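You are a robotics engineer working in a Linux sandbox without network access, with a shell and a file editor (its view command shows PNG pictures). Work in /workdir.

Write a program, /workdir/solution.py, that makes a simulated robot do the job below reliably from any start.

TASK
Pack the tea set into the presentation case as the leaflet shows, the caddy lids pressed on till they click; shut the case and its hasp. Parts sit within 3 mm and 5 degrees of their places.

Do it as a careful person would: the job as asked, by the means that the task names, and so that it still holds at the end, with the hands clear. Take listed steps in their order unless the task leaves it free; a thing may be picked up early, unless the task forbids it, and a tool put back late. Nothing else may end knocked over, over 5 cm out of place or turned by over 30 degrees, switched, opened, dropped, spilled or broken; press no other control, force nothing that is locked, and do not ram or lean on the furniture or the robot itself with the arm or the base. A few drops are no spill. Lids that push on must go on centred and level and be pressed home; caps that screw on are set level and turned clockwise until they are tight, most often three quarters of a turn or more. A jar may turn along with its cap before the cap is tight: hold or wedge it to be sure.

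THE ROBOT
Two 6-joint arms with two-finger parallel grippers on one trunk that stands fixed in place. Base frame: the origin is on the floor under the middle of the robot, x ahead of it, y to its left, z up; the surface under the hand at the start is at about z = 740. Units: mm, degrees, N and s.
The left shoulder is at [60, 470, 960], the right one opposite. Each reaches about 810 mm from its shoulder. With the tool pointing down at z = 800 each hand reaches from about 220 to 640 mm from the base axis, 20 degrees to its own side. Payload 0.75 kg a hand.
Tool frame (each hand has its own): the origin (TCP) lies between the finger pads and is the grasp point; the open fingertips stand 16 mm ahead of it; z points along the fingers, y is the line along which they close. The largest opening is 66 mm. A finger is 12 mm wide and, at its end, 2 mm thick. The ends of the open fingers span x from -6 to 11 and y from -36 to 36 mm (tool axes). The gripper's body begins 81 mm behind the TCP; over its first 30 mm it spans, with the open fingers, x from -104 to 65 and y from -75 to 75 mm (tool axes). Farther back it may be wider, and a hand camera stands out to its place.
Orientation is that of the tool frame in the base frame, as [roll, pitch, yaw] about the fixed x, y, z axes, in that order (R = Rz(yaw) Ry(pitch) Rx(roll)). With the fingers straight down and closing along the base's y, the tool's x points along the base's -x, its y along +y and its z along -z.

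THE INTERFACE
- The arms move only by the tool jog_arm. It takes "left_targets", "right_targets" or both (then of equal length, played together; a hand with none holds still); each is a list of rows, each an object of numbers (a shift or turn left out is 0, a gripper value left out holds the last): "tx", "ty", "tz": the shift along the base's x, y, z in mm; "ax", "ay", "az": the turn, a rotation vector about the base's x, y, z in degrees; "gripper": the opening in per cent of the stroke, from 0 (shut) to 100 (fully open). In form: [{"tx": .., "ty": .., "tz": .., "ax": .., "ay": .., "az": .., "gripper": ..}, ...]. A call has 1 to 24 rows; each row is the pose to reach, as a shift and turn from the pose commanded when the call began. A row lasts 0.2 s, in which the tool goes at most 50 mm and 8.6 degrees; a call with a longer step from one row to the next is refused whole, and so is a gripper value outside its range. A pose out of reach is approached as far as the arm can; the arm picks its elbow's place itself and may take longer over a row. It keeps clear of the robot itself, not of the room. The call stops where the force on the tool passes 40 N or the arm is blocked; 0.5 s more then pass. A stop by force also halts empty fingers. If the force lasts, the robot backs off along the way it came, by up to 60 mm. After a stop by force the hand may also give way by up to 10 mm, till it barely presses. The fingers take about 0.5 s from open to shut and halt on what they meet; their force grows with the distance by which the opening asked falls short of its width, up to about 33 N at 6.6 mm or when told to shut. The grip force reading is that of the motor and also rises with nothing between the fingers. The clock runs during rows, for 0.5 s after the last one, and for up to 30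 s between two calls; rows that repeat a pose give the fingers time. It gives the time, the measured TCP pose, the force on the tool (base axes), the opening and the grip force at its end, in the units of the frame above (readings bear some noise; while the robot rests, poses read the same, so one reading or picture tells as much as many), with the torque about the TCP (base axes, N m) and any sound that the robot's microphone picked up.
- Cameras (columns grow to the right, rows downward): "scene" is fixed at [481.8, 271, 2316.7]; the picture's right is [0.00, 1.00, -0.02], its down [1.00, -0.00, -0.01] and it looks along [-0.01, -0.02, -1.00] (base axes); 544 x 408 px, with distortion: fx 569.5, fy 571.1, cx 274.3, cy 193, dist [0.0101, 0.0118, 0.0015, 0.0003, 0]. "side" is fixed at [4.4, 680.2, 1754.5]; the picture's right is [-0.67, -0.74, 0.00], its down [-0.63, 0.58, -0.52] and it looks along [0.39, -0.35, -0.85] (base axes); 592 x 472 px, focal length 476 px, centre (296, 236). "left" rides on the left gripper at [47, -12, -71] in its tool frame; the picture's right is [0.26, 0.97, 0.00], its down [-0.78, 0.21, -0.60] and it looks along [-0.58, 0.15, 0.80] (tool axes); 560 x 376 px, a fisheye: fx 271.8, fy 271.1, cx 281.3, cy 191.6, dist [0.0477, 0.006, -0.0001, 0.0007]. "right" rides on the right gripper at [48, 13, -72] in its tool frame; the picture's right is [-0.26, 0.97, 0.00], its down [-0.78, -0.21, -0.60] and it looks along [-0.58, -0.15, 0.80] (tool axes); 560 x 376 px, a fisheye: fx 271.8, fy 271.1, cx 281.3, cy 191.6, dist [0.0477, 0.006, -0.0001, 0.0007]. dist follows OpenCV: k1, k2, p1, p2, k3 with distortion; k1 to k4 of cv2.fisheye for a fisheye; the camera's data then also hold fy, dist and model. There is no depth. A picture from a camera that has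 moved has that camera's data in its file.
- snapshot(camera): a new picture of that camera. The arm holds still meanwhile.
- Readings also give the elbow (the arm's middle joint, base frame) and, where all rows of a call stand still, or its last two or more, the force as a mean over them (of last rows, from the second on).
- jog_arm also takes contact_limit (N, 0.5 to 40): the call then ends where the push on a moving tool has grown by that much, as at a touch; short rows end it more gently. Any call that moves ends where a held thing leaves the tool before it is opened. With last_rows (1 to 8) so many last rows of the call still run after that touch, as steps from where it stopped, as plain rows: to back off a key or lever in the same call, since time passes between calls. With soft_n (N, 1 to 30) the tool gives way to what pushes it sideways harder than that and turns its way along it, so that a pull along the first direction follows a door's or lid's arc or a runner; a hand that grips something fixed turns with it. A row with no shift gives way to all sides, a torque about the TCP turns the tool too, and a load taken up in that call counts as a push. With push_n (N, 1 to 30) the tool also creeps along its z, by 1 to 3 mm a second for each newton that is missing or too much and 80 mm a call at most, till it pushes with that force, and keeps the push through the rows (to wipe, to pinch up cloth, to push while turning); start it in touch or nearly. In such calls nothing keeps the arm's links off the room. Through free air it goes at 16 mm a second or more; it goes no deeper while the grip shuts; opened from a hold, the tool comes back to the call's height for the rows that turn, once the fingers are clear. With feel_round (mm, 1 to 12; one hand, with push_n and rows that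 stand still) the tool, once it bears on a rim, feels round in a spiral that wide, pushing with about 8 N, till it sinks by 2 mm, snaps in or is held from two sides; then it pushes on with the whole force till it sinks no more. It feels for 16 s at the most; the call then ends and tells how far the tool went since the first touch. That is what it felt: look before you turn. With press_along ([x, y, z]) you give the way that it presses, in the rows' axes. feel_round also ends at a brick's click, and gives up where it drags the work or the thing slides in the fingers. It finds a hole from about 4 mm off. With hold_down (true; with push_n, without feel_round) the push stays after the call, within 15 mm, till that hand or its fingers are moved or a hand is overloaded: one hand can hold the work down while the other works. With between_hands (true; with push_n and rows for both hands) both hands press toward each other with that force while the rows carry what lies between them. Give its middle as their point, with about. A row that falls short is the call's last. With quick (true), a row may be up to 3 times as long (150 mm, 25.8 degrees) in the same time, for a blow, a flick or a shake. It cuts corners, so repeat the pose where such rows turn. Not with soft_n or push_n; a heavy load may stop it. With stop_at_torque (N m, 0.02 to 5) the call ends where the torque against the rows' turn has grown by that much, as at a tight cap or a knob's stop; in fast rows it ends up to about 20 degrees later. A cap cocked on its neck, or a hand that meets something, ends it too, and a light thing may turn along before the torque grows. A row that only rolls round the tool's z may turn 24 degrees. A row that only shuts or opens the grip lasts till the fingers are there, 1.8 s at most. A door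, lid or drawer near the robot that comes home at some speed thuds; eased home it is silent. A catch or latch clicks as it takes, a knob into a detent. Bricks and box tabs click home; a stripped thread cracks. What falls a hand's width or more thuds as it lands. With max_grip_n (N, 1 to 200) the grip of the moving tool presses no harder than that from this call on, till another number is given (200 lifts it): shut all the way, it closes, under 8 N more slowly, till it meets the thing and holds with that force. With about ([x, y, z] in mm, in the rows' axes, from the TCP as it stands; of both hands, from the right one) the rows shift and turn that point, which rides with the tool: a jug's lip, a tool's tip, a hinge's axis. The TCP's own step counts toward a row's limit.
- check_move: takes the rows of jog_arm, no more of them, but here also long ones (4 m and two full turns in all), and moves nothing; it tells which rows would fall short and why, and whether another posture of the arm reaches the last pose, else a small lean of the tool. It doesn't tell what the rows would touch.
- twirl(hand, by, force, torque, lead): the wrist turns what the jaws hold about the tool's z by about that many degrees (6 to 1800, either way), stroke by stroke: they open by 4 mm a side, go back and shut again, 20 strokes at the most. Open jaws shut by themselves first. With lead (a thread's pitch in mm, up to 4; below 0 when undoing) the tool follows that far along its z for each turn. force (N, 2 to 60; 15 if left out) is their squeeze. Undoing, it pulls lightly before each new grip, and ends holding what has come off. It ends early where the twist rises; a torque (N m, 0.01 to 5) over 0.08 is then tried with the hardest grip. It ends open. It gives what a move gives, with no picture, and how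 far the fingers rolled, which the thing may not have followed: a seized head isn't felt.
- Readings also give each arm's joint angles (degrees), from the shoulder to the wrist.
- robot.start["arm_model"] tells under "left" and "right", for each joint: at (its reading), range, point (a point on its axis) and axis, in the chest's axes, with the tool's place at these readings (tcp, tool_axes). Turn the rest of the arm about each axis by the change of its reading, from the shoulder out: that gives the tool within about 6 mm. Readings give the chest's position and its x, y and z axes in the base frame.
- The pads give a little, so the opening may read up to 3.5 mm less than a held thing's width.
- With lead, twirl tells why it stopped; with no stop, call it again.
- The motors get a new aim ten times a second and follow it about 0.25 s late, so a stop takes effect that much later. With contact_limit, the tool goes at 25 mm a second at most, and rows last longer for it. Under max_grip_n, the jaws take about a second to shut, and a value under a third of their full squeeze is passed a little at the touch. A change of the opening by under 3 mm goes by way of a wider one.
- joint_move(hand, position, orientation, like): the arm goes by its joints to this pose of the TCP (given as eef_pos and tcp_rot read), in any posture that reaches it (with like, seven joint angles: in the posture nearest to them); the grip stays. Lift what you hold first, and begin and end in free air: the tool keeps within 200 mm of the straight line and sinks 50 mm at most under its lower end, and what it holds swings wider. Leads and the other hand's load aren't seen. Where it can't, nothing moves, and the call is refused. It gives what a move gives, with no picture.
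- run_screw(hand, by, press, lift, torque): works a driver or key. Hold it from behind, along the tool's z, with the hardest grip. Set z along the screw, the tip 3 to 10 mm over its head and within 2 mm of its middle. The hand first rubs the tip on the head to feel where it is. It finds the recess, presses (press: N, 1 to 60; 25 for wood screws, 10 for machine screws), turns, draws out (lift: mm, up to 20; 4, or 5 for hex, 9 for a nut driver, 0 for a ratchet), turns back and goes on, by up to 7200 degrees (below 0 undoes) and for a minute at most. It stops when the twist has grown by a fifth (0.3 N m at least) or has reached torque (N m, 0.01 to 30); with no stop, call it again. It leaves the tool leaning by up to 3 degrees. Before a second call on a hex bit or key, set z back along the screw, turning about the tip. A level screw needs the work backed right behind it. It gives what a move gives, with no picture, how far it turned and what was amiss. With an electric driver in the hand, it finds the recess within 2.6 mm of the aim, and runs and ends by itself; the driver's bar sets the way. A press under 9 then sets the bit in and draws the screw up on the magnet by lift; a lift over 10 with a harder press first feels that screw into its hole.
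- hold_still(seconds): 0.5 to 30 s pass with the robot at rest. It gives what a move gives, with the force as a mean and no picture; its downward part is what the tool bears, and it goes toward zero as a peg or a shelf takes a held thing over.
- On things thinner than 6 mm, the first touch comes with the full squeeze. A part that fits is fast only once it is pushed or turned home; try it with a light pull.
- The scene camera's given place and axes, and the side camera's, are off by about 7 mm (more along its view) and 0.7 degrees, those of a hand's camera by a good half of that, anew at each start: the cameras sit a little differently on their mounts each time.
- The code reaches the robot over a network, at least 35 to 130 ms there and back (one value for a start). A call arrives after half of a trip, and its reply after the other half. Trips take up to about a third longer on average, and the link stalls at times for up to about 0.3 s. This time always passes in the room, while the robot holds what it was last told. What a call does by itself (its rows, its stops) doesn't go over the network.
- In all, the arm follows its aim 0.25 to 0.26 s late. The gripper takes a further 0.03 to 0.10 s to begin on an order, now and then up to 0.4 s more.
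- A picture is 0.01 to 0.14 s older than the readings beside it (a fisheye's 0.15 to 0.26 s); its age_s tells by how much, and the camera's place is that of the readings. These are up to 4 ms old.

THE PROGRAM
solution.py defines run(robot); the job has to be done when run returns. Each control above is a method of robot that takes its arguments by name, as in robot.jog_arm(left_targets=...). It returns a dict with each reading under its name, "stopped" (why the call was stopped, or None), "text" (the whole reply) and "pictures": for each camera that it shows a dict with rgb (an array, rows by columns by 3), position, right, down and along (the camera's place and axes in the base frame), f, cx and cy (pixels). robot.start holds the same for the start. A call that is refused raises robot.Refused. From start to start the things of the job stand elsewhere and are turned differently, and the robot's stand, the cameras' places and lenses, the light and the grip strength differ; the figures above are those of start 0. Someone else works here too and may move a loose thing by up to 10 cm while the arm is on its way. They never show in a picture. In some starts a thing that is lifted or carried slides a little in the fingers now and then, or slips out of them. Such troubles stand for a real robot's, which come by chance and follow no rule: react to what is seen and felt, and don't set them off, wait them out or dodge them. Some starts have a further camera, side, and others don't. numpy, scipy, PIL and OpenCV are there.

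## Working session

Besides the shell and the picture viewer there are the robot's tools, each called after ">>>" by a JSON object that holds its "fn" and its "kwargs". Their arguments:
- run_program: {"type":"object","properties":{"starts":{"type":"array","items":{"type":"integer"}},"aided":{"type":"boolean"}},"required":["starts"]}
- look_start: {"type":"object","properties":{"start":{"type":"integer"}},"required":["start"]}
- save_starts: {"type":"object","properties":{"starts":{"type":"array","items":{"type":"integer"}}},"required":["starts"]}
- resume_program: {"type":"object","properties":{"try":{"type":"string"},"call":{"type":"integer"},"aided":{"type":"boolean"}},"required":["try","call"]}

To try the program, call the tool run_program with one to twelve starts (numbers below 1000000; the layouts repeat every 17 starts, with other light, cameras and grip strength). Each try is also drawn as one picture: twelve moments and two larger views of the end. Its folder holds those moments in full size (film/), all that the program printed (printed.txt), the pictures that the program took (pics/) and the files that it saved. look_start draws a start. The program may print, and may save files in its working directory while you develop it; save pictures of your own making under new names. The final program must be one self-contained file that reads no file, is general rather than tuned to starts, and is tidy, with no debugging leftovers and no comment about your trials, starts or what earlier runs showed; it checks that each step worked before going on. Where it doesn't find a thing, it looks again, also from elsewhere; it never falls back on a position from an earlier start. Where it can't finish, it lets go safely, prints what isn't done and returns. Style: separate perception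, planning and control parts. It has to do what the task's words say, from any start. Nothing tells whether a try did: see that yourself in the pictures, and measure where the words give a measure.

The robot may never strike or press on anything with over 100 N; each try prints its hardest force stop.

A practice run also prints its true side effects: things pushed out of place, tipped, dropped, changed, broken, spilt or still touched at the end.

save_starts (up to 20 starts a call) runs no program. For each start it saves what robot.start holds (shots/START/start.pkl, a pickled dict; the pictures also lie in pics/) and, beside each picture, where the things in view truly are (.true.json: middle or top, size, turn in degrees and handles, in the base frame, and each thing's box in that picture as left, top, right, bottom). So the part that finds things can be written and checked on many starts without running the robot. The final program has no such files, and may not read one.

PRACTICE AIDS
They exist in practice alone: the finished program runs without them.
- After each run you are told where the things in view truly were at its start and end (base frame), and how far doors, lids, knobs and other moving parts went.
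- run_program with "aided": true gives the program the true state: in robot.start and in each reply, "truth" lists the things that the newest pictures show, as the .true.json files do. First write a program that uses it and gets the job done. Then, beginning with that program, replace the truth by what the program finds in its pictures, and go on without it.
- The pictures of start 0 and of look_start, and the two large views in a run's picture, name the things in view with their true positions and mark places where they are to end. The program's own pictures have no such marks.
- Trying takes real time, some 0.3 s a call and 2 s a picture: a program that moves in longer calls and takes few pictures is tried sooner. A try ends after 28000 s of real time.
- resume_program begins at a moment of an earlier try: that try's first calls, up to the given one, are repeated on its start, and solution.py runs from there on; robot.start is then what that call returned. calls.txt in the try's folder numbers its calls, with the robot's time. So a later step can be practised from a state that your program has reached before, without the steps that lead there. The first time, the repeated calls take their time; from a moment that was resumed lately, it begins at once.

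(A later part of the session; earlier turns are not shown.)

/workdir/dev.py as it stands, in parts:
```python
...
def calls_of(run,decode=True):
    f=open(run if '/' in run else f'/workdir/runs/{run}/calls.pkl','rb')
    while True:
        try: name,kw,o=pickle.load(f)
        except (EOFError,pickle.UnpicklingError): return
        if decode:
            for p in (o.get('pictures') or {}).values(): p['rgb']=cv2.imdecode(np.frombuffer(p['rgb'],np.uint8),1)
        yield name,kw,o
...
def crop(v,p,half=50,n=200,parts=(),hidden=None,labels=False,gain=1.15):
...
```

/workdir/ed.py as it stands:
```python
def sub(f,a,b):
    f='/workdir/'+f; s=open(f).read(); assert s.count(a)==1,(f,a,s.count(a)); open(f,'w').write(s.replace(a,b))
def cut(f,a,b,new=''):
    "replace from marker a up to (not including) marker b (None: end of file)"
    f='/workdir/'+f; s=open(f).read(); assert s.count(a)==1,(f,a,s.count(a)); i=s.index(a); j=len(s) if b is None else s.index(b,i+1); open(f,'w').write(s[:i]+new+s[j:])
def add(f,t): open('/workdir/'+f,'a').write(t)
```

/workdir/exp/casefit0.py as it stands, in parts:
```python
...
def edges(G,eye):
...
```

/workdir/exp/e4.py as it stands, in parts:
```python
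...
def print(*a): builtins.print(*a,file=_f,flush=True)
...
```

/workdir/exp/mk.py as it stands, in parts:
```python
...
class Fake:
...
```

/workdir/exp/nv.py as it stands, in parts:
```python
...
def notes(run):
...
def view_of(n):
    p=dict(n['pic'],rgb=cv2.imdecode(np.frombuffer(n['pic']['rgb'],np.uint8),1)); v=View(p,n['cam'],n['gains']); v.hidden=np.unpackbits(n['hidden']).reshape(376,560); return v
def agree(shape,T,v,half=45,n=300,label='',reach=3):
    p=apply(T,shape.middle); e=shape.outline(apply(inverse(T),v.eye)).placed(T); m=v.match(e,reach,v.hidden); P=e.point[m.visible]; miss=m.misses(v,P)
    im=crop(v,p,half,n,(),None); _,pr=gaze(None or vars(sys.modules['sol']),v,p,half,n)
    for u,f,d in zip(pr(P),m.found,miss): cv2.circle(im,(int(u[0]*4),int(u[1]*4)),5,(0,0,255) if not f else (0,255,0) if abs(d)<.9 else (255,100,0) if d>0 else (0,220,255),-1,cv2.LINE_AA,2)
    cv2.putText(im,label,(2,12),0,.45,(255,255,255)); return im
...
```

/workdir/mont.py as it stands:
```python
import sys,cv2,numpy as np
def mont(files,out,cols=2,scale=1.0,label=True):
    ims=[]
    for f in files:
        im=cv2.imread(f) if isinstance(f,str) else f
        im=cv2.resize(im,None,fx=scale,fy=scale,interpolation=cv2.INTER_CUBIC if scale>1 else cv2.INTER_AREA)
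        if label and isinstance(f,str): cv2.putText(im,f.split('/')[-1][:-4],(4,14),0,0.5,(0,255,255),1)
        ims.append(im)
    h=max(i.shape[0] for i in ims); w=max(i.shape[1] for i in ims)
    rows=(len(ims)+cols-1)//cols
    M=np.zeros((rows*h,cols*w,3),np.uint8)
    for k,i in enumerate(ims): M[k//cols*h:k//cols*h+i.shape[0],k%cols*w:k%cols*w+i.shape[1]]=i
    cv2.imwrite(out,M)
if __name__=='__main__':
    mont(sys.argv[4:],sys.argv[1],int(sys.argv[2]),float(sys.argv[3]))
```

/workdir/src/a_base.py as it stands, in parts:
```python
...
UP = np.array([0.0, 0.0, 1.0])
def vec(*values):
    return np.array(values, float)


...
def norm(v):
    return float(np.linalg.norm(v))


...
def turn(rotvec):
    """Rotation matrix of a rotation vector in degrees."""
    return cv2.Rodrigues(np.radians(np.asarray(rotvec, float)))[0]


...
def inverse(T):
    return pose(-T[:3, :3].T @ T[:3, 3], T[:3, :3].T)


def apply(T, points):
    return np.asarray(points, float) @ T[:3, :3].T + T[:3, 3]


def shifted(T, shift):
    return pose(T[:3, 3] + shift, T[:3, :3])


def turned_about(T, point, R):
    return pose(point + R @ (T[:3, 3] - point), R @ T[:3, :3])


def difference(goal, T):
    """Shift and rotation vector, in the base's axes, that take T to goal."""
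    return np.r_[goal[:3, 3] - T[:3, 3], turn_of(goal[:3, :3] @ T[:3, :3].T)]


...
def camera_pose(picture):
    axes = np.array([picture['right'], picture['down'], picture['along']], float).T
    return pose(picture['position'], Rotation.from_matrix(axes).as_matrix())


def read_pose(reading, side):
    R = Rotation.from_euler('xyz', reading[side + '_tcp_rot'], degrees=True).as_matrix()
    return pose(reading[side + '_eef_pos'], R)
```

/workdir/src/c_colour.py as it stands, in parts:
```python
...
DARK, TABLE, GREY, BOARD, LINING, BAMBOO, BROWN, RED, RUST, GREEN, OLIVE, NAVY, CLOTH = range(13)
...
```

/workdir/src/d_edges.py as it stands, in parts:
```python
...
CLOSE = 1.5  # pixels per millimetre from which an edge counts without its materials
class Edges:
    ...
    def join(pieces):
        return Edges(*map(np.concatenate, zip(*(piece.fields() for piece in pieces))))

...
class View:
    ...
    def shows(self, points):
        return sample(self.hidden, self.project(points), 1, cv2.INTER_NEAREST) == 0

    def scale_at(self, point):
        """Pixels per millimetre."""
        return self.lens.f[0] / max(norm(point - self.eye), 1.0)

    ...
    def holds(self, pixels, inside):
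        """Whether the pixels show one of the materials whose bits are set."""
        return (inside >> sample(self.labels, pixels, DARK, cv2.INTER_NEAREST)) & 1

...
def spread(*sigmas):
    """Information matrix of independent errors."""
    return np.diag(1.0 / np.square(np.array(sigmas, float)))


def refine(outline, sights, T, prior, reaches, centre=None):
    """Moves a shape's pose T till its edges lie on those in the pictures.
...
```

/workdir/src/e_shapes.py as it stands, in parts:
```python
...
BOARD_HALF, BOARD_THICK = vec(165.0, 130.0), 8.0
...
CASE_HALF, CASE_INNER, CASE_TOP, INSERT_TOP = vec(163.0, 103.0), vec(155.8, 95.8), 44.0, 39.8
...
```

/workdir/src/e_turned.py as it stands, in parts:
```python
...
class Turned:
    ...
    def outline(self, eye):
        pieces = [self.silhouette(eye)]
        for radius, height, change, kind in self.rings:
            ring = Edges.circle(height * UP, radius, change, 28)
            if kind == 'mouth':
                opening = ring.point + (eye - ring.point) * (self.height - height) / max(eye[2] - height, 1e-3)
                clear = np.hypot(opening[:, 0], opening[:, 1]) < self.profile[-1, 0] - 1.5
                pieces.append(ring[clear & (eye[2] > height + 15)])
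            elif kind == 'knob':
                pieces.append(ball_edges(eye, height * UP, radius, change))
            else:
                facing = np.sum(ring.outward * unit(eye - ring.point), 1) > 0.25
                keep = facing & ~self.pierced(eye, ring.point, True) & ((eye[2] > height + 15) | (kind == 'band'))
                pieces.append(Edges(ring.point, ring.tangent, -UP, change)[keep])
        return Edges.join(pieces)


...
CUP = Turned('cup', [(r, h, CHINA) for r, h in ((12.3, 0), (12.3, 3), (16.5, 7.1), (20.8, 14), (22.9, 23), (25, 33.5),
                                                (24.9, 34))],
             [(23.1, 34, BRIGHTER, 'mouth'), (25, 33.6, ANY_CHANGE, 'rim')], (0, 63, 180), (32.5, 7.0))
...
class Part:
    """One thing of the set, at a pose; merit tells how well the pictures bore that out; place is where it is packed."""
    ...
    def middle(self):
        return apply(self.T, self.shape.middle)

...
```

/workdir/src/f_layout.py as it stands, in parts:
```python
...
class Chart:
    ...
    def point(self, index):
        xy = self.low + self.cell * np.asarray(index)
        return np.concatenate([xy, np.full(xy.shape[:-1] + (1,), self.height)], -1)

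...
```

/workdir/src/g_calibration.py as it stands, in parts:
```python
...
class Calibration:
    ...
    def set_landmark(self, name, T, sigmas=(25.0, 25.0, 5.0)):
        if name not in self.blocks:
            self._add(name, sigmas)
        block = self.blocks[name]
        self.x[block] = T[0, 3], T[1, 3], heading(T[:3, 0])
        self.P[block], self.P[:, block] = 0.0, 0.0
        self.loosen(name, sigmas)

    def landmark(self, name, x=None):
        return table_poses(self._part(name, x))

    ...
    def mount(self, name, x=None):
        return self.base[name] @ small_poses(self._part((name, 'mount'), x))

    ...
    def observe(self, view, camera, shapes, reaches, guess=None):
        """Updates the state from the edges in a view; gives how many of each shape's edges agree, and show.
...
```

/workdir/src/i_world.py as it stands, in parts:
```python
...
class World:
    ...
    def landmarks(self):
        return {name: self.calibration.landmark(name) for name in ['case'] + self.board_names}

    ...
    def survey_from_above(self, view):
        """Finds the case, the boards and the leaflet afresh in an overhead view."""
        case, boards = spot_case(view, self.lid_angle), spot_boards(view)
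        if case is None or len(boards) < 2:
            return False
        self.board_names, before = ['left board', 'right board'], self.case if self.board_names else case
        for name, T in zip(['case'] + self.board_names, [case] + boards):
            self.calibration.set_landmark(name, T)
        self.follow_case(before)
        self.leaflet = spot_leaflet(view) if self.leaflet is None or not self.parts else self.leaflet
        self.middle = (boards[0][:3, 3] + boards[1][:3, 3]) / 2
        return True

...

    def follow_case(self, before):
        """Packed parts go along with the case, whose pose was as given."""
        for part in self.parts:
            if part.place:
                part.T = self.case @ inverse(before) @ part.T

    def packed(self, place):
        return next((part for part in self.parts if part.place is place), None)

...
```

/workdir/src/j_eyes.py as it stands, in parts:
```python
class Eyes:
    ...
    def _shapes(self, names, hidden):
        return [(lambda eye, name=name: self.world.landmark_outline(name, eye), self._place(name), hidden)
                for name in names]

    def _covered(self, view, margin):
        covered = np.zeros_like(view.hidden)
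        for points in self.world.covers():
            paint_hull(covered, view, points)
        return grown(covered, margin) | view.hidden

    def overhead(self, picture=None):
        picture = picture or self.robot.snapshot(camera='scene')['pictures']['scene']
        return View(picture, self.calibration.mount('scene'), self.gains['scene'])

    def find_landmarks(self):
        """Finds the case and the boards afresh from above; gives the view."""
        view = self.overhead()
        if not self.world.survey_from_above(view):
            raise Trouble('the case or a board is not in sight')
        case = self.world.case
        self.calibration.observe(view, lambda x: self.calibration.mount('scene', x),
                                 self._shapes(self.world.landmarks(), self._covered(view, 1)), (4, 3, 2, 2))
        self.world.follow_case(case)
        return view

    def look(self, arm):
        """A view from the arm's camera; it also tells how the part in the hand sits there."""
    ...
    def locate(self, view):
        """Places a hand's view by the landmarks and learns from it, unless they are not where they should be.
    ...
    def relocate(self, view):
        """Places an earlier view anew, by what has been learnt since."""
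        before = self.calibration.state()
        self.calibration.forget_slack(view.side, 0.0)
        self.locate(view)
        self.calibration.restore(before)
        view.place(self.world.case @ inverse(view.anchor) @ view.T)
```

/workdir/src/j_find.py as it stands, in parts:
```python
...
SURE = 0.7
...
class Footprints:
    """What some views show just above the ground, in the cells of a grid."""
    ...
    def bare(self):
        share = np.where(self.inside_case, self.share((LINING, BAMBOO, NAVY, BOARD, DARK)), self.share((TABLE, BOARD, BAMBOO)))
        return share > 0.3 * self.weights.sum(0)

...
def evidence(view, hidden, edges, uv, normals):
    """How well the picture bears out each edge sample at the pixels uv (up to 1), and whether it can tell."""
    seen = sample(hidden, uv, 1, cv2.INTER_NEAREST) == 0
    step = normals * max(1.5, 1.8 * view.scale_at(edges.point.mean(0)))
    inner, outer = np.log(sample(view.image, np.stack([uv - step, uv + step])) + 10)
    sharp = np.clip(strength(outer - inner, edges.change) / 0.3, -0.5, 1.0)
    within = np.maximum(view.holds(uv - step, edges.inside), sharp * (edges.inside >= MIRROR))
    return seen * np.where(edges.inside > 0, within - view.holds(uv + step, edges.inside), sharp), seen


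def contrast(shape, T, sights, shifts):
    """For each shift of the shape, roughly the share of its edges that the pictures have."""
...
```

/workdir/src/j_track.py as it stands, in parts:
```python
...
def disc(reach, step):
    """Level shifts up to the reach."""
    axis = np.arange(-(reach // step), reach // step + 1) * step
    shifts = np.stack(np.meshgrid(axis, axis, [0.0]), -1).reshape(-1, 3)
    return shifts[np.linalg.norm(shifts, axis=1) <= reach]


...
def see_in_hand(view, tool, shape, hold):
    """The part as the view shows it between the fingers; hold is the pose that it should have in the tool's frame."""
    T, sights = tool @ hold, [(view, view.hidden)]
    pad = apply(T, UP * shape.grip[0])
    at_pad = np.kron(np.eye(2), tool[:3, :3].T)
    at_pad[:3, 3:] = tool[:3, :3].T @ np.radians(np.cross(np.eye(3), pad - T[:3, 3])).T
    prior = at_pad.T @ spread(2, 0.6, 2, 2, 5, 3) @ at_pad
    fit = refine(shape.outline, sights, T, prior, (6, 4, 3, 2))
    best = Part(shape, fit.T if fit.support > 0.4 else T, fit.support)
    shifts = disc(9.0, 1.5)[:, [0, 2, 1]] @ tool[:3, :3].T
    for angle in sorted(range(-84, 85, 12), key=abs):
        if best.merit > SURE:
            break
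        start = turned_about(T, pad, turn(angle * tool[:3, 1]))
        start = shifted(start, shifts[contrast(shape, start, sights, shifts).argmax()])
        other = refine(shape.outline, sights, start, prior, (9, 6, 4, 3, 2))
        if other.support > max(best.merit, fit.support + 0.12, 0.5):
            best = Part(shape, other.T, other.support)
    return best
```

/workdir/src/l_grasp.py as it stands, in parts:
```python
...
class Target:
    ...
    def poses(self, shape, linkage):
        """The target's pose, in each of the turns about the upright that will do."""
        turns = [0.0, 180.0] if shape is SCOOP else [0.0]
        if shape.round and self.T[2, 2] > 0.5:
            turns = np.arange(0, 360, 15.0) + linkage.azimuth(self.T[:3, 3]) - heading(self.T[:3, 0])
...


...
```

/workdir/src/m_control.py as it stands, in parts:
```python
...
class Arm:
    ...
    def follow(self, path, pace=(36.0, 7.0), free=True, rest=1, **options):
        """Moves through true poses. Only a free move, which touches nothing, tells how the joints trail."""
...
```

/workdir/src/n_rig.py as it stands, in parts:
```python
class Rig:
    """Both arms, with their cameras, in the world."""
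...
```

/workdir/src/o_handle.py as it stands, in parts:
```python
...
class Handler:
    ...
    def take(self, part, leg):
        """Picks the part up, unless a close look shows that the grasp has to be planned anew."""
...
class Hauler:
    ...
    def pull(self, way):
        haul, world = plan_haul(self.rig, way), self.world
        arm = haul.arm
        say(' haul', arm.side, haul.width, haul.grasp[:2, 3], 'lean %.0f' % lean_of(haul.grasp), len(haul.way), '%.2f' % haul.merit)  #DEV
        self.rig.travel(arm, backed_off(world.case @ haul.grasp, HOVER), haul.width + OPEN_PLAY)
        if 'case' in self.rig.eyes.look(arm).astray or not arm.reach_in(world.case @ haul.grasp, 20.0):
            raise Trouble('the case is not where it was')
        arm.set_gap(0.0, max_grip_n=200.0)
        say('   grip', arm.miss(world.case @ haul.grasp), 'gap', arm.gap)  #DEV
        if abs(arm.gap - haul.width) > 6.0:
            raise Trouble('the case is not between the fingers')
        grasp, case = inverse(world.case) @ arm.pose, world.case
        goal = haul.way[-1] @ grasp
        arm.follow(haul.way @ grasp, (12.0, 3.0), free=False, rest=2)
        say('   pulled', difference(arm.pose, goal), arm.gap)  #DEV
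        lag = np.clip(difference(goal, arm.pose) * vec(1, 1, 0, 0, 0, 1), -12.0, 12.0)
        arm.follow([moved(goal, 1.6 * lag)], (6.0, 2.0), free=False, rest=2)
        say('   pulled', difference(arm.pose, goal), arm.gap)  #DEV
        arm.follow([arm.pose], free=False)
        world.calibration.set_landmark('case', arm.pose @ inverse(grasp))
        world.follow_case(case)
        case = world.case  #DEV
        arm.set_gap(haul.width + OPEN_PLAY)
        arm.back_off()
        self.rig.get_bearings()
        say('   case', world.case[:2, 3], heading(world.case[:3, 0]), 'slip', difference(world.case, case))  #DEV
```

View /workdir/runs/017_start0/film.png

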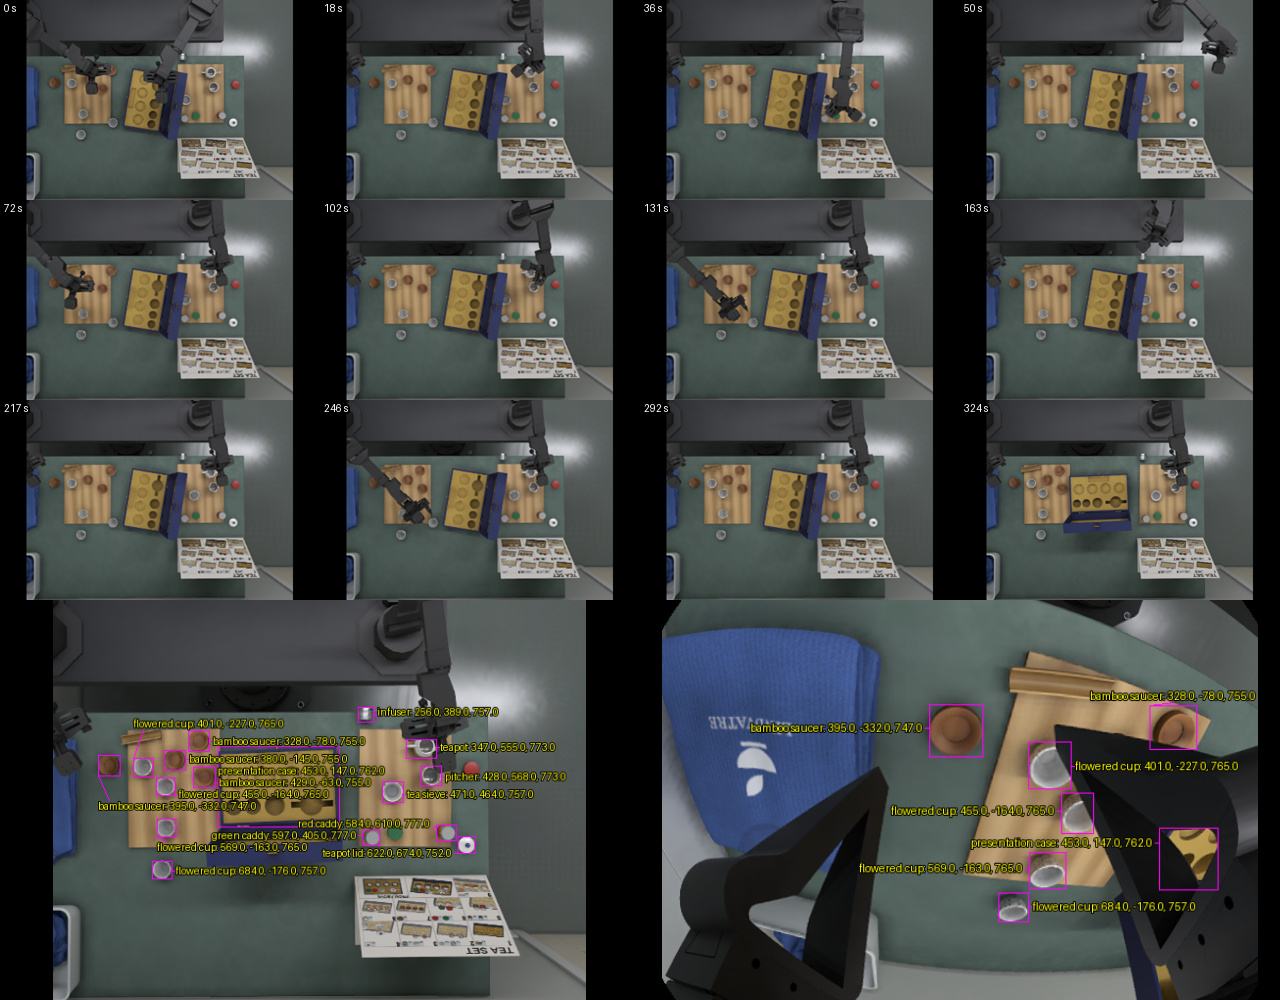

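```bash
cd /workdir && ./py exp/nv.py 017_start0 91 99 103 109 84 && cp v/a.png v/b.png && ./py exp/nv.py 017_start0 91 99 103 full
```

```text
(no output)
```

View /workdir/v/b.png

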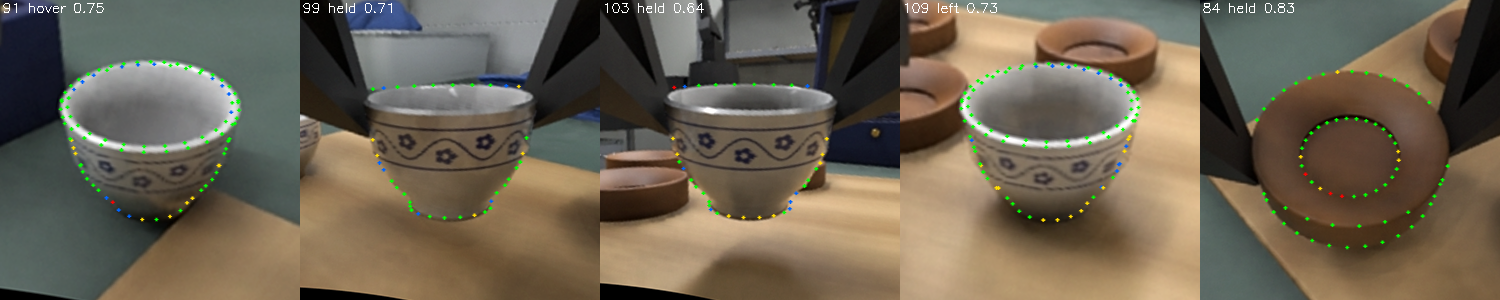

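View /workdir/v/a.png

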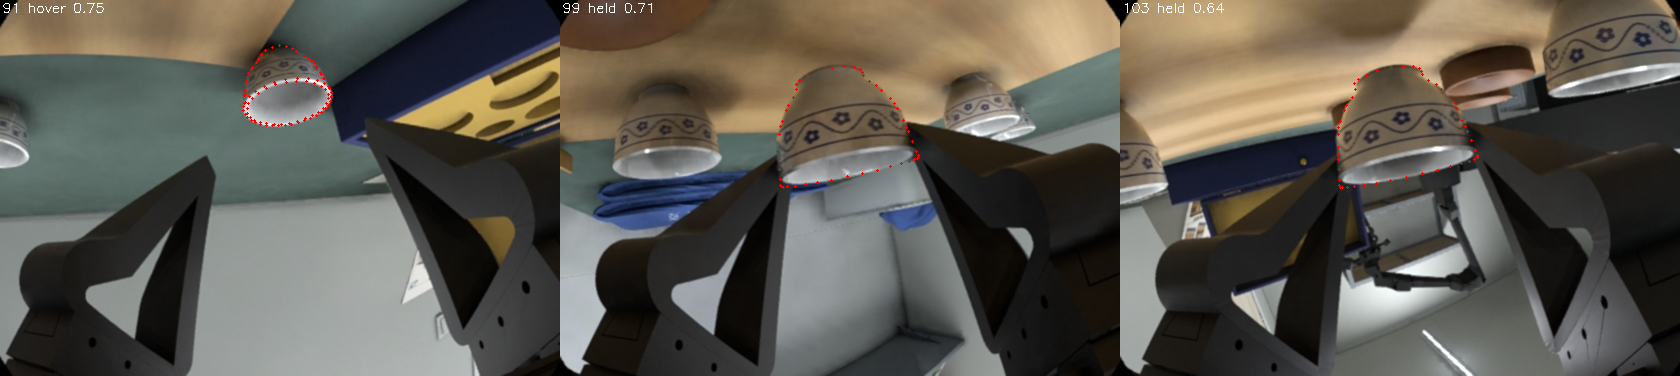

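```bash
cd /workdir && cat > /tmp/t.py <<'E'
from nv import *
N={n['n']:n for n in notes('017_start0')}
n=N[99]; v=view_of(n); sh=CUP; ims=[]
sights=[(v,v.hidden)]
T=n['was']
print('eye in part',apply(inverse(T),v.eye))
f=refine(sh.outline,sights,T,spread(2,2,2,.1,.1,.1),(6,4,3,2)); print(f.support,difference(f.T,T))
ims.append(agree(sh,T,v,36,600,'prior')); ims.append(agree(sh,f.T,v,36,600,'shift only'))
mont(ims,'v/a.png',2,1)
E
./py /tmp/t.py
```

```text
eye in part [-81.2  -52.35  50.28]
0.601844726346632 [ 0.01 -0.54  0.48  0.01  0.01 -0.  ]
```

View /workdir/v/a.png

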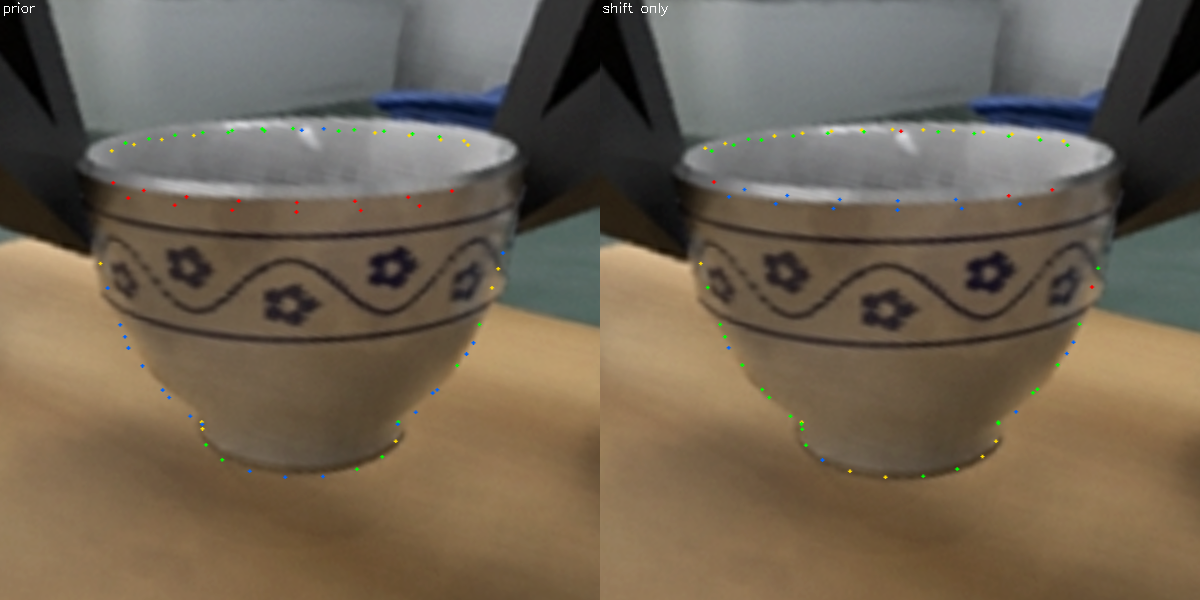

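```bash
cd /workdir && cat > /tmp/t.py <<'E'
from nv import *
N={n['n']:n for n in notes('017_start0')}
n=N[99]; v=view_of(n); shape=CUP; ims=[]
sights=[(v,v.hidden)]
T=n['was']
import gzip,pickle
start=next(calls_of('017_start0'))[2]
base=inverse(read_pose(start,'right'))@camera_pose(start['pictures']['right'])
tool=v.T@inverse(base)
pad = apply(T, UP * shape.grip[0])
at_pad = np.kron(np.eye(2), tool[:3, :3].T)
at_pad[:3, 3:] = tool[:3, :3].T @ np.radians(np.cross(np.eye(3), pad - T[:3, 3])).T
prior = at_pad.T @ spread(2, 0.6, 2, 2, 5, 3) @ at_pad
shifts = disc(9.0, 1.5)[:, [0, 2, 1]] @ tool[:3, :3].T
for angle in (0,-12,12):
    s = turned_about(T, pad, turn(angle * tool[:3, 1]))
    s = shifted(s, shifts[contrast(shape, s, sights, shifts).argmax()])
    o = refine(shape.outline, sights, s, prior, (9, 6, 4, 3, 2))
    print(angle,difference(s,T),difference(o.T,T),o.agreeing,o.visible,o.support)
    ims.append(agree(shape,o.T,v,36,500,str(angle)))
mont(ims,'v/a.png',3,1)
E
./py /tmp/t.py
```

```text
0 [ 4.74 -4.73 -3.7   0.    0.    0.  ] [ 3.85 -5.23 -3.49 -0.63  0.57  0.31] 41.53852809231902 72 0.5325452319528079
-12 [ 3.54 -3.53 -3.72 -8.45 -8.52  0.07] [  6.05  -5.08  -3.4   -9.57 -10.75  -0.58] 33.92148946949746 67 0.46467793793832135
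12 [-4.91  4.89  2.85  8.45  8.52 -0.07] [-4.41  4.97  2.91  8.82  8.13 -0.12] 28.98120479227168 35 0.706858653470041
```

View /workdir/v/a.png

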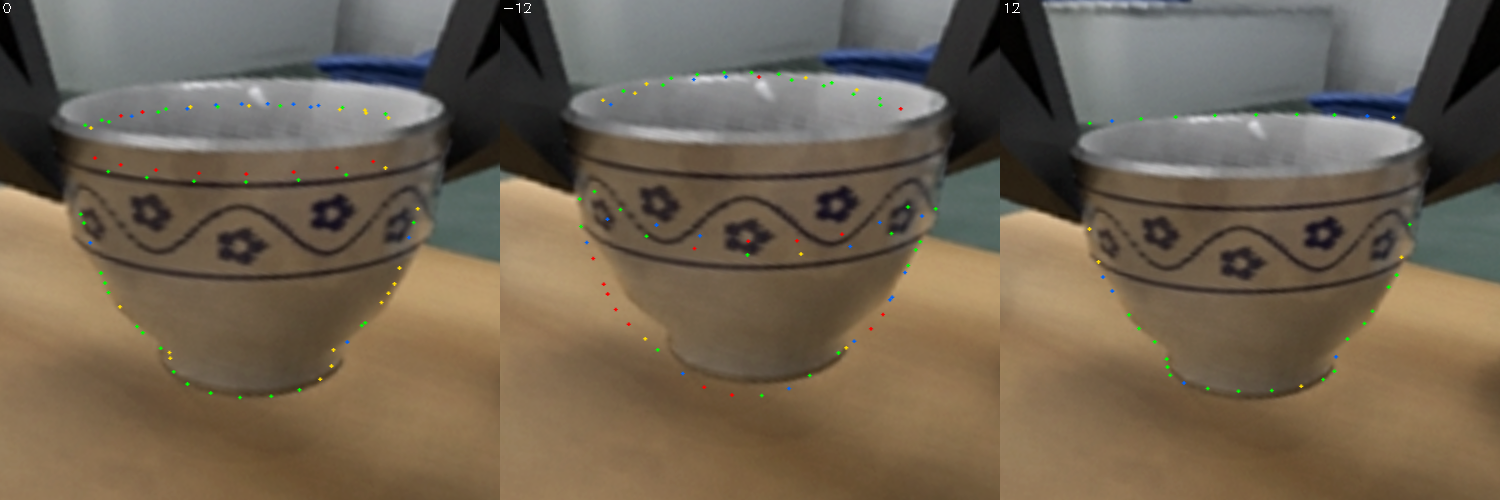

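```bash
cd /workdir && cat exp/ih.py exp/replay.py; sed -n 1,200p dev.py | head -80; cat fpall
```

```text
"in-hand refits on a run's notes"
from nv import *
ims=[]
for run in sys.argv[1:]:
    calls=[c for c in calls_of(run,False)]; start=calls[0][2]; cal=Rig(Fake(next(calls_of(run))[2])).calibration; last=None
    for n in notes(run):
        if n['what']=='held' and last!='held':
            v=view_of(n); sh=S[n['shape']]; v.labels[v.labels==BOARD]=GREY
            tool=n['cam']@inverse(cal.mount(n['side'])); t0=time.time()
            p=see_in_hand(v,tool,sh,inverse(tool)@n['was']); d=difference(p.T,n['was']); R=tool[:3,:3]
            print(n['n'],sh.name,'%.2f -> %.2f'%(n['merit'],p.merit),np.round(d[:3]@R,1),np.round(d[3:]@R,1),'%.1fs'%(time.time()-t0))
            if p.merit<.72: ims.append(agree(sh,p.T,v,max(45,sh.span+8),label='%d %.2f'%(n['n'],p.merit)))
        last=n['what']
mont(ims,'v/a.png',6,1)
"replays a recorded run through solution.py in a scratch folder (valid as long as the same kinds of calls are made)"
import runpy
from dev import *
os.makedirs('/tmp/rp',exist_ok=True); os.chdir('/tmp/rp')
try: runpy.run_path('/workdir/solution.py')['run'](Replay(sys.argv[1]))
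except (StopIteration,RuntimeError) as e: print('replay ended',repr(e))
import sys,glob,json,pickle,os
def load_src(*names):
    g={}
    for n in names or sorted(glob.glob('/workdir/src/*.py')):
        exec(compile(open(n).read(),n,'exec'),g)
    return g
def shot(i): return pickle.load(open(f'/workdir/shots/{i}/start.pkl','rb'))
def shot_truth(i):
    d={}
    for f in glob.glob(f'/workdir/shots/{i}/pics/*.true.json'):
        for t in json.load(open(f))['things']: d[(t['name'],tuple(t['centre']))]=t
    return list(d.values())
import numpy as np, cv2
np.set_printoptions(suppress=True,precision=2,linewidth=200)
def log_of(run): return pickle.load(open(f'/workdir/runs/{run}/log.pkl','rb'))
def ortho(g,pic,T,F,xr,yr,z,s=3):
    xs=np.arange(xr[0],xr[1],1/s); ys=np.arange(yr[1],yr[0],-1/s)
    X,Y=np.meshgrid(xs,ys); P=np.stack([X,Y,0*X+z],-1)
    uv=g['Lens'](pic).project(g['apply'](g['inverse'](T)@F,P)).astype(np.float32)
    return cv2.remap(np.ascontiguousarray(pic['rgb'][...,::-1]),uv[...,0],uv[...,1],cv2.INTER_CUBIC)
def grid(im,xr,yr,s,step=20,col=(255,255,255)):
    o=im.copy()
    for x in range(int(np.ceil(xr[0]/step))*step,int(xr[1]),step):
        u=int(round((x-xr[0])*s)); cv2.line(o,(u,0),(u,o.shape[0]),col,1); cv2.putText(im,str(x),(u+1,10),0,0.35,(0,255,255))
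    for y in range(int(np.ceil(yr[0]/step))*step,int(yr[1]),step):
        v=int(round((yr[1]-y)*s)); cv2.line(o,(0,v),(o.shape[1],v),col,1); cv2.putText(im,str(y),(1,v-1),0,0.35,(0,255,255))
    return cv2.addWeighted(im,0.8,o,0.2,0)
PAL=np.array([[0,0,0],[70,100,60],[200,200,200],[120,170,220],[0,220,255],[0,120,140],[30,70,160],[60,0,255],[0,90,255],[0,255,0],[0,150,90],[160,30,30],[255,150,60]],np.uint8)
def cal_of(g,run):
    D=pickle.load(open(f'/workdir/exp/cal_{run}.pkl','rb'))
    for r in D['views']:
        r['view']=g['View'](r['pic'],r['T'],r['G']); r['view'].hidden=r['hidden']
    return D
def gaze(g,v,p,half,n=240,up=(0,0,1)):
    "pinhole crop looking at p; returns image and projector"
    z=g['unit'](p-v.eye); x=np.cross(z,up); x=g['unit'](x if np.linalg.norm(x)>.05 else np.cross(z,[1,0,0])); y=np.cross(z,x); d=np.linalg.norm(p-v.eye)
    s=(np.arange(n)+.5)/n*2*half-half; P=p+s[None,:,None]*x+s[:,None,None]*y
    uv=v.project(P).astype(np.float32); im=cv2.remap(np.ascontiguousarray(v.raw[...,::-1]),uv[...,0],uv[...,1],cv2.INTER_CUBIC)
    def pr(Q):
        q=Q-v.eye; q=q*(d/(q@z))[...,None]; return np.stack([(q@x+half)/2/half*n-.5,(q@y+half)/2/half*n-.5],-1)
    return im,pr
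def calls_of(run,decode=True):
    f=open(run if '/' in run else f'/workdir/runs/{run}/calls.pkl','rb')
    while True:
        try: name,kw,o=pickle.load(f)
        except (EOFError,pickle.UnpicklingError): return
        if decode:
            for p in (o.get('pictures') or {}).values(): p['rgb']=cv2.imdecode(np.frombuffer(p['rgb'],np.uint8),1)
        yield name,kw,o
class Replay:
    class Refused(Exception): pass
    def __init__(s,run):
        s.it=(c for c in calls_of(run) if c[0]!='note'); s.start=next(s.it)[2]; s.n=0; s.last=s.start
    def note(s,*a,**k): pass
    def __getattr__(s,name):
        def call(**kw):
            n,k,o=next(s.it); s.n+=1; s.last=o
            assert n==name,(s.n,n,name)
            return o
        return call
def draw(v,items,s=2.0,gain=1.2):
    "items: (points,colour)"
    im=cv2.resize(np.uint8(np.clip(v.image[...,::-1]*gain,0,255)),None,fx=s,fy=s,interpolation=cv2.INTER_CUBIC)
    for P,c in items:
        if len(P):
            for u in (v.project(P)+.5)*s-.5:
                if np.all(np.abs(u)<5000): cv2.circle(im,(int(round(u[0])),int(round(u[1]))),1,c,-1)
    return im
def crop(v,p,half=50,n=200,parts=(),hidden=None,labels=False,gain=1.15):
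    import sol
    g=vars(sol); z=sol.unit(p-v.eye); x=np.cross(z,(0,0,1.)); x=sol.unit(x if np.linalg.norm(x)>.05 else np.cross(z,[1,0,0])); y=np.cross(z,x); d=np.linalg.norm(p-v.eye)
    s=(np.arange(n)+.5)/n*2*half-half; uv=v.project(p+s[None,:,None]*x+s[:,None,None]*y).astype(np.float32)
    im=cv2.remap(PAL[v.labels],uv[...,0],uv[...,1],cv2.INTER_NEAREST) if labels else np.uint8(np.clip(cv2.remap(np.ascontiguousarray(v.raw[...,::-1]),uv[...,0],uv[...,1],cv2.INTER_CUBIC)*gain,0,255))
    if hidden is not None: im[(cv2.remap(hidden,uv[...,0],uv[...,1],cv2.INTER_NEAREST)>0)&(np.indices((n,n)).sum(0)%6==0)]=(255,0,255)
    for part in parts:
        Q=part if isinstance(part,np.ndarray) else sol.apply(part.T,part.shape.outline(sol.apply(sol.inverse(part.T),v.eye)).point)
        q=Q-v.eye; q=q*(d/(q@z))[...,None]
        for u in np.stack([(q@x+half)/2/half*n-.5,(q@y+half)/2/half*n-.5],-1): cv2.circle(im,(int(round(u[0]*4)),int(round(u[1]*4))),3,(0,0,255),-1,cv2.LINE_AA,2)
    return im
./py exp/fp.py 0 1 2 3 4 5 6 7 8 > v/o1.txt 2>&1 & ./py exp/fp.py 9 10 11 12 13 14 15 16 > v/o2.txt 2>&1; wait; cat v/o1.txt v/o2.txt
```

```bash
cd /workdir && ./py - <<'E'
from ed import *
sub('src/e_turned.py',"((eye[2] > height + 15) | (kind == 'band'))","((eye[2] > height + 2) | (kind == 'band'))")
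cut('src/j_track.py',"    fit = refine(shape.outline, sights, T, prior, (6, 4, 3, 2))",None,'''    best = Part(shape, T, 0.4)
    for shift in (0.0, 2.0, -2.0):
        fit = refine(shape.outline, sights, shifted(T, shift * T[:3, 2]), prior, (6, 4, 3, 2), T)
        if fit.support > best.merit + 0.02 * abs(shift):
            best = Part(shape, fit.T, fit.support)
    shifts, least = disc(9.0, 1.5)[:, [0, 2, 1]] @ tool[:3, :3].T, best.merit + 0.15
    for angle in sorted(range(-84, 85, 12), key=abs):
        if best.merit > SURE:
            break
        start = turned_about(T, pad, turn(angle * tool[:3, 1]))
        start = shifted(start, shifts[contrast(shape, start, sights, shifts).argmax()])
        fit = refine(shape.outline, sights, start, prior, (9, 6, 4, 3, 2))
        if fit.support > max(best.merit, least):
            best = Part(shape, fit.T, fit.support)
    return best
''')
sub('src/j_find.py','''    step = normals * max(1.5, 1.8 * view.scale_at(edges.point.mean(0)))
''','''    scale = view.scale_at(edges.point.mean(0))
    step = normals * max(1.5, 1.8 * scale)
''')
sub('src/j_find.py','''    return seen * np.where(edges.inside > 0, within - view.holds(uv + step, edges.inside), sharp), seen''','''    bounds = np.maximum(within - view.holds(uv + step, edges.inside), 0.7 * sharp if scale > CLOSE else -1.0)
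    return seen * np.where(edges.inside > 0, bounds, sharp), seen''')
sub('exp/ih.py',"; v.labels[v.labels==BOARD]=GREY","; v.labels[v.labels==BOARD]=GREY if '017' not in run else BOARD")
E
./py exp/ih.py 016_start9 016_start13 017_start0 017_start7 017_start8
```

```text
47 teapot 0.50 -> 0.64 [-0.4 -0.   3. ] [-0.  -0.8  0.1] 0.5s
73 pitcher 0.56 -> 0.82 [-0.1 -0.  -0.6] [ 0.1  1.9 -0.1] 0.0s
91 infuser 0.44 -> 0.44 [ 0.8 -0.2 -0.1] [ 0.8  1.1 -0.4] 0.3s
108 sieve 0.49 -> 0.69 [-2.3  0.1  0. ] [ 0.1 -0.5 -0.1] 0.4s
132 teapot lid 0.27 -> 0.64 [ 9.9 -0.6  0.4] [ 0.5 26.3  1.1] 0.4s
156 red caddy 0.83 -> 0.81 [ 0.5  0.3 -0.4] [-0.3  0.6 -0. ] 0.0s
177 red caddy 0.63 -> 0.74 [ 1.8 -0.2  1.8] [-0.3  2.   0.3] 0.0s
203 green caddy 0.85 -> 0.85 [0.9 0.1 0.3] [-0.1  0.6 -0. ] 0.0s
225 green caddy 0.73 -> 0.82 [ 1.4 -0.1  0.9] [-0.2  0.6  0.1] 0.1s
254 red lid 0.96 -> 0.81 [ 1.5 -0.  -1. ] [ 0.2  1.5 -0. ] 0.0s
276 red lid 0.78 -> 0.81 [ 0.9 -0.1 -0.6] [-0.5  0.8  0.2] 0.0s
304 green lid 0.96 -> 0.81 [-0.1 -0.1 -1. ] [ 0.7  1.1 -0. ] 0.0s
328 green lid 0.86 -> 0.81 [ 1.2 -0.   0.3] [ 0.5  1.2 -0.2] 0.0s
354 saucer 0.66 -> 0.85 [-0.2  0.1 -0.5] [-0.2  1.6  0. ] 0.0s
377 saucer 0.60 -> 0.77 [1.4 0.  0.1] [ 0.1  1.3 -0. ] 0.0s
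398 saucer 0.68 -> 0.84 [-0.4 -0.  -0.2] [ 0.2  1.  -0. ] 0.0s
418 saucer 0.78 -> 0.84 [1.5 0.1 0. ] [-0.3  3.5 -0.2] 0.0s
446 cup 0.59 -> 0.80 [ 0.1  0.2 -2. ] [ 0.   1.6 -0.1] 0.0s
468 cup 0.70 -> 0.79 [ 0.8  0.1 -0.8] [ 0.4  1.3 -0.3] 0.0s
494 cup 0.82 -> 0.73 [1.3 0.5 1.3] [-0.5  2.7 -0.6] 0.0s
515 cup 0.70 -> 0.75 [ 0.5 -0.1 -0.4] [-0.  -0.8 -0. ] 0.0s
540 scoop 0.90 -> 0.82 [-0.2 -0.9 -0. ] [-0.5 -3.8  0.2] 0.0s
42 teapot 0.65 -> 0.78 [-0.5 -0.  -0.6] [ 0.2 -0.3  0.1] 0.1s
63 pitcher 0.59 -> 0.87 [-1.2  0.3 -0.2] [-0.5 -0.5  0.4] 0.0s
82 infuser 0.41 -> 0.40 [ 0.  0. -0.] [0. 0. 0.] 0.3s
106 sieve 0.81 -> 0.84 [0.3 0.1 0. ] [-0.  -0.4 -0. ] 0.0s
127 teapot lid 0.69 -> 0.64 [ 0.9 -0.   1.2] [0.3 2.4 0.1] 0.3s
148 red caddy 0.74 -> 0.79 [ 0.3 -0.4 -0. ] [ 0.4 -1.2 -0.5] 0.0s
173 green caddy 0.86 -> 0.84 [ 0.2  0.  -1. ] [ 0.1  0.2 -0. ] 0.0s
193 green caddy 0.88 -> 0.49 [-0.5  0.4 -0.3] [-0.8 -2.4 -1. ] 0.4s
217 red lid 0.73 -> 0.83 [ 0.3  0.  -0.8] [-0.3  0.3  0.3] 0.0s
237 green lid 0.90 -> 0.81 [ 0.9 -0.1 -0.7] [ 0.4  1.4 -0. ] 0.0s
259 green lid 0.73 -> 0.80 [ 0.1  0.1 -0.4] [-0.5  0.4 -0.4] 0.0s
282 saucer 0.81 -> 0.85 [0.3 0.  0.6] [-0.2  1.1  0. ] 0.0s
304 saucer 0.81 -> 0.89 [ 2.4  0.1 -0.5] [-0.1  1.6 -0. ] 0.0s
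324 saucer 0.73 -> 0.88 [ 0.1 -0.1  0.6] [-0.   0.7  0. ] 0.0s
346 saucer 0.77 -> 0.73 [ 0.5 -0.3 -0.3] [ 0.4 -0.1 -0.7] 0.0s
365 saucer 0.71 -> 0.86 [-0.  -0.1  0.2] [-0.2  0.8  0. ] 0.0s
392 saucer 0.59 -> 0.86 [ 1.2  0.1 -0.7] [-0.   0.9 -0. ] 0.0s
415 cup 0.73 -> 0.71 [0.9 0.  0.1] [-0.1  0.3  0. ] 0.0s
434 cup 0.68 -> 0.75 [-0.5 -0.   0.7] [ 0.1 -0.6  0. ] 0.0s
458 cup 0.63 -> 0.70 [ 0.  -0.1 -0.1] [-0.1 -1.2 -0.1] 0.0s
479 scoop 0.82 -> 0.74 [-1.1 -0.6 -4.1] [-0.1 -0.3  0.4] 0.0s
69 sieve 0.80 -> 0.80 [ 1.2 -0.2 -0.3] [ 0.5 -0.1  0.4] 0.0s
84 saucer 0.83 -> 0.83 [-0.9  0.1 -1.1] [-0.3 -0.3  0.1] 0.1s
99 cup 0.71 -> 0.73 [-0.8 -0.4 -1.3] [ 0.2 -0.2 -0.6] 0.1s
46 saucer 0.88 -> 0.89 [-0.4  0.2 -0.4] [-0.   1.6 -0. ] 0.0s
50 teapot lid 0.74 -> 0.74 [0.9 0.2 1.1] [-0.5 -1.4  0.2] 0.1s
```

View /workdir/v/a.png

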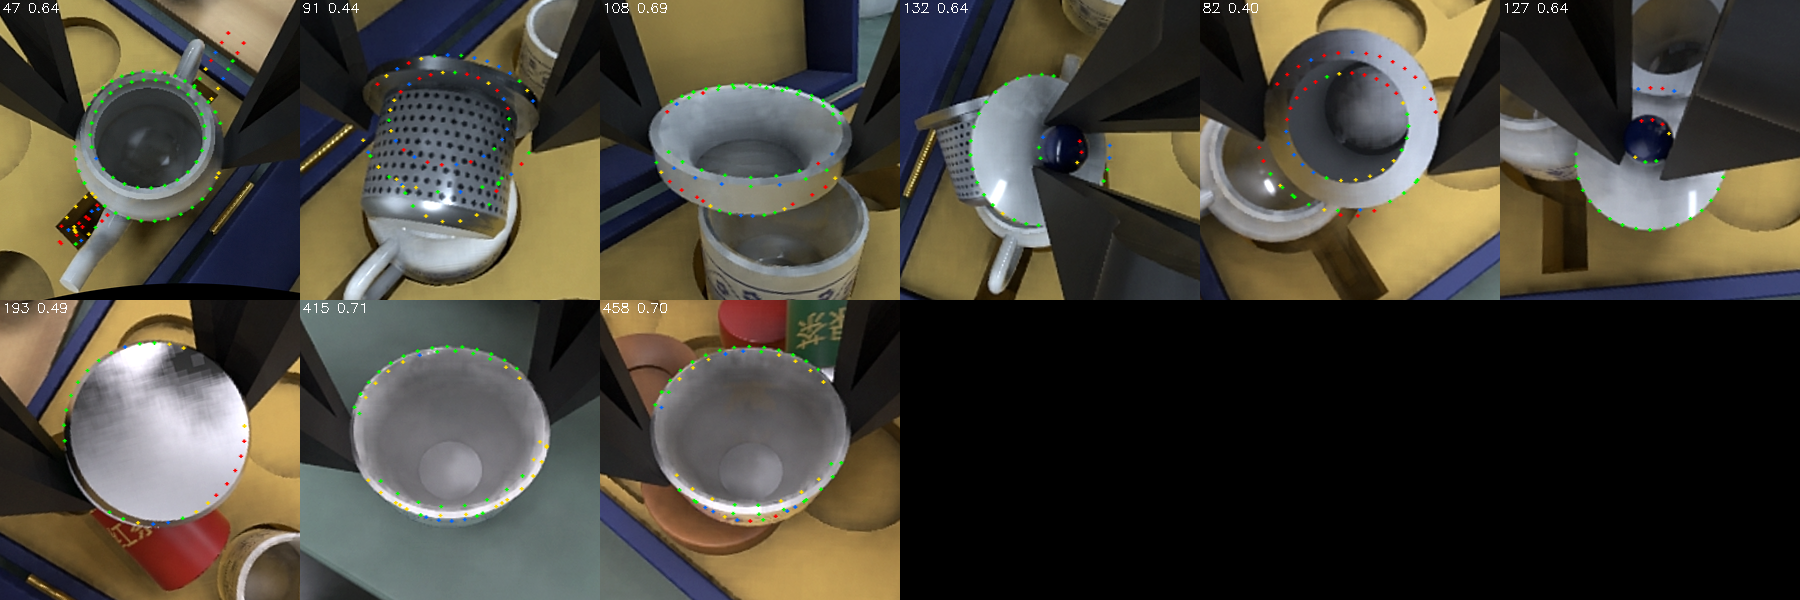

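```bash
cd /workdir && grep -n "follow_case" src/*.py exp/*.py; ./py - <<'E'
from ed import *
sub('src/i_world.py','''        self.board_names, before = ['left board', 'right board'], self.case if self.board_names else case
        for name, T in zip(['case'] + self.board_names, [case] + boards):
            self.calibration.set_landmark(name, T)
        self.follow_case(before)
''','''        before, self.board_names = self.landmarks() if self.board_names else {}, ['left board', 'right board']
        for name, T in zip(['case'] + self.board_names, [case] + boards):
            self.calibration.set_landmark(name, T)
        self.follow(before)
''')
cut('src/i_world.py','    def follow_case(self, before):','    def packed(self','''    def follow(self, before):
        """Parts go along with the landmark that bears them; before has the landmarks' earlier poses."""
        for name, T in before.items():
            change, half = self.calibration.landmark(name) @ inverse(T), CASE_HALF if name == 'case' else BOARD_HALF
            for part in self.parts:
                if np.all(np.abs(apply(inverse(T), part.middle)[:2]) < half):
                    part.T = change @ part.T

''')
sub('src/j_eyes.py','''        case = self.world.case
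        self.calibration.observe(view, lambda x: self.calibration.mount('scene', x),
                                 self._shapes(self.world.landmarks(), self._covered(view, 1)), (4, 3, 2, 2))
        self.world.follow_case(case)
''','''        before = self.world.landmarks()
        self.calibration.observe(view, lambda x: self.calibration.mount('scene', x),
                                 self._shapes(before, self._covered(view, 1)), (4, 3, 2, 2))
        self.world.follow(before)
''')
sub('src/j_eyes.py','''        case = self.world.case
        self.locate(view)''','''        before = self.world.landmarks()
        self.locate(view)''')
sub('src/j_eyes.py','self.world.follow_case(case)','self.world.follow(before)')
sub('src/o_handle.py','''        grasp, case = inverse(world.case) @ arm.pose, world.case
''','''        grasp, before = inverse(world.case) @ arm.pose, world.landmarks()
''')
sub('src/o_handle.py','world.follow_case(case)','world.follow(before)')
E
cat >> exp/mk.py <<'E'
def survey_of(run,upto):
    it=(c for c in calls_of(run) if c[0]!='note'); robot=Fake(next(it)[2]); rig=Rig(robot); views=[]
    rig.world.survey_from_above(rig.eyes.overhead(robot.start['pictures']['scene']))
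    for i,(n,k,o) in enumerate(it):
        if i>=upto: break
        robot.o=o
        if n=='jog_arm': rig.arms['right_targets' in k].take(o)
        elif k['camera']=='scene': top=rig.eyes.find_landmarks()
        else: views.append(rig.eyes.look(rig.arms[k['camera']=='right']))
    for v in views: rig.eyes.relocate(v)
    return rig,views,top
E
cat > /tmp/t.py <<'E'
from mk import *
from mont import mont
rig,views,top=survey_of('017_start0',58); w=rig.world
p=vec(263,386,757)
ims=[]
for v in views+[top]:
    if v.shows(p[None])[0] and norm(v.eye-p)<2000:
        print(v.eye.round(),norm(v.eye-p)); ims+= [crop(v,p,70,200),crop(v,p,70,200,labels=True)]
mont(ims,'v/a.png',8,1)
F=Footprints(w,views,w.middle[:2]+(-230,-600),w.middle[:2]+(330,580))
near=(np.abs(F.points-p)[:,:2].max(1)<33)
n=int(np.sqrt(near.sum())); 
i=np.flatnonzero(near); r=len(np.unique(F.points[i,0]))
for row in (F.open*1+2*F.bare())[i].reshape(r,-1): print(''.join('.#_-'[k] for k in row))
print(w.middle, F.points[i,0].min())
E
./py /tmp/t.py
```

```text
src/i_world.py:74:        self.follow_case(before)
src/i_world.py:101:    def follow_case(self, before):
src/j_eyes.py:48:        self.world.follow_case(case)
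src/j_eyes.py:72:        self.world.follow_case(case)
src/o_handle.py:186:        world.follow_case(case)
[ 267.  520. 1082.] 351.8622724339538
[ 277.  173. 1010.] 331.29184362762686
[ 224.  683. 1079.] 439.7450753394296
[358. 623. 953.] 322.2699325469468
[272. 546. 954.] 254.52551021738927
[316. 457. 948.] 210.23462102572014
[296. 319. 945.] 201.6980695674262
[ 482.  269. 2318.] 1581.0100136317976
.....................
.....................
.....................
.....................
.....................
.....................
...................-.
...............---###
--###....######------
------#########------
------#########------
------#########------
------#########------
------#########------
-------########------
----------#####------
---------------------
---------------------
---------------------
---------------------
---------------------
---------------------
[462. 140. 740.] 232.0
```

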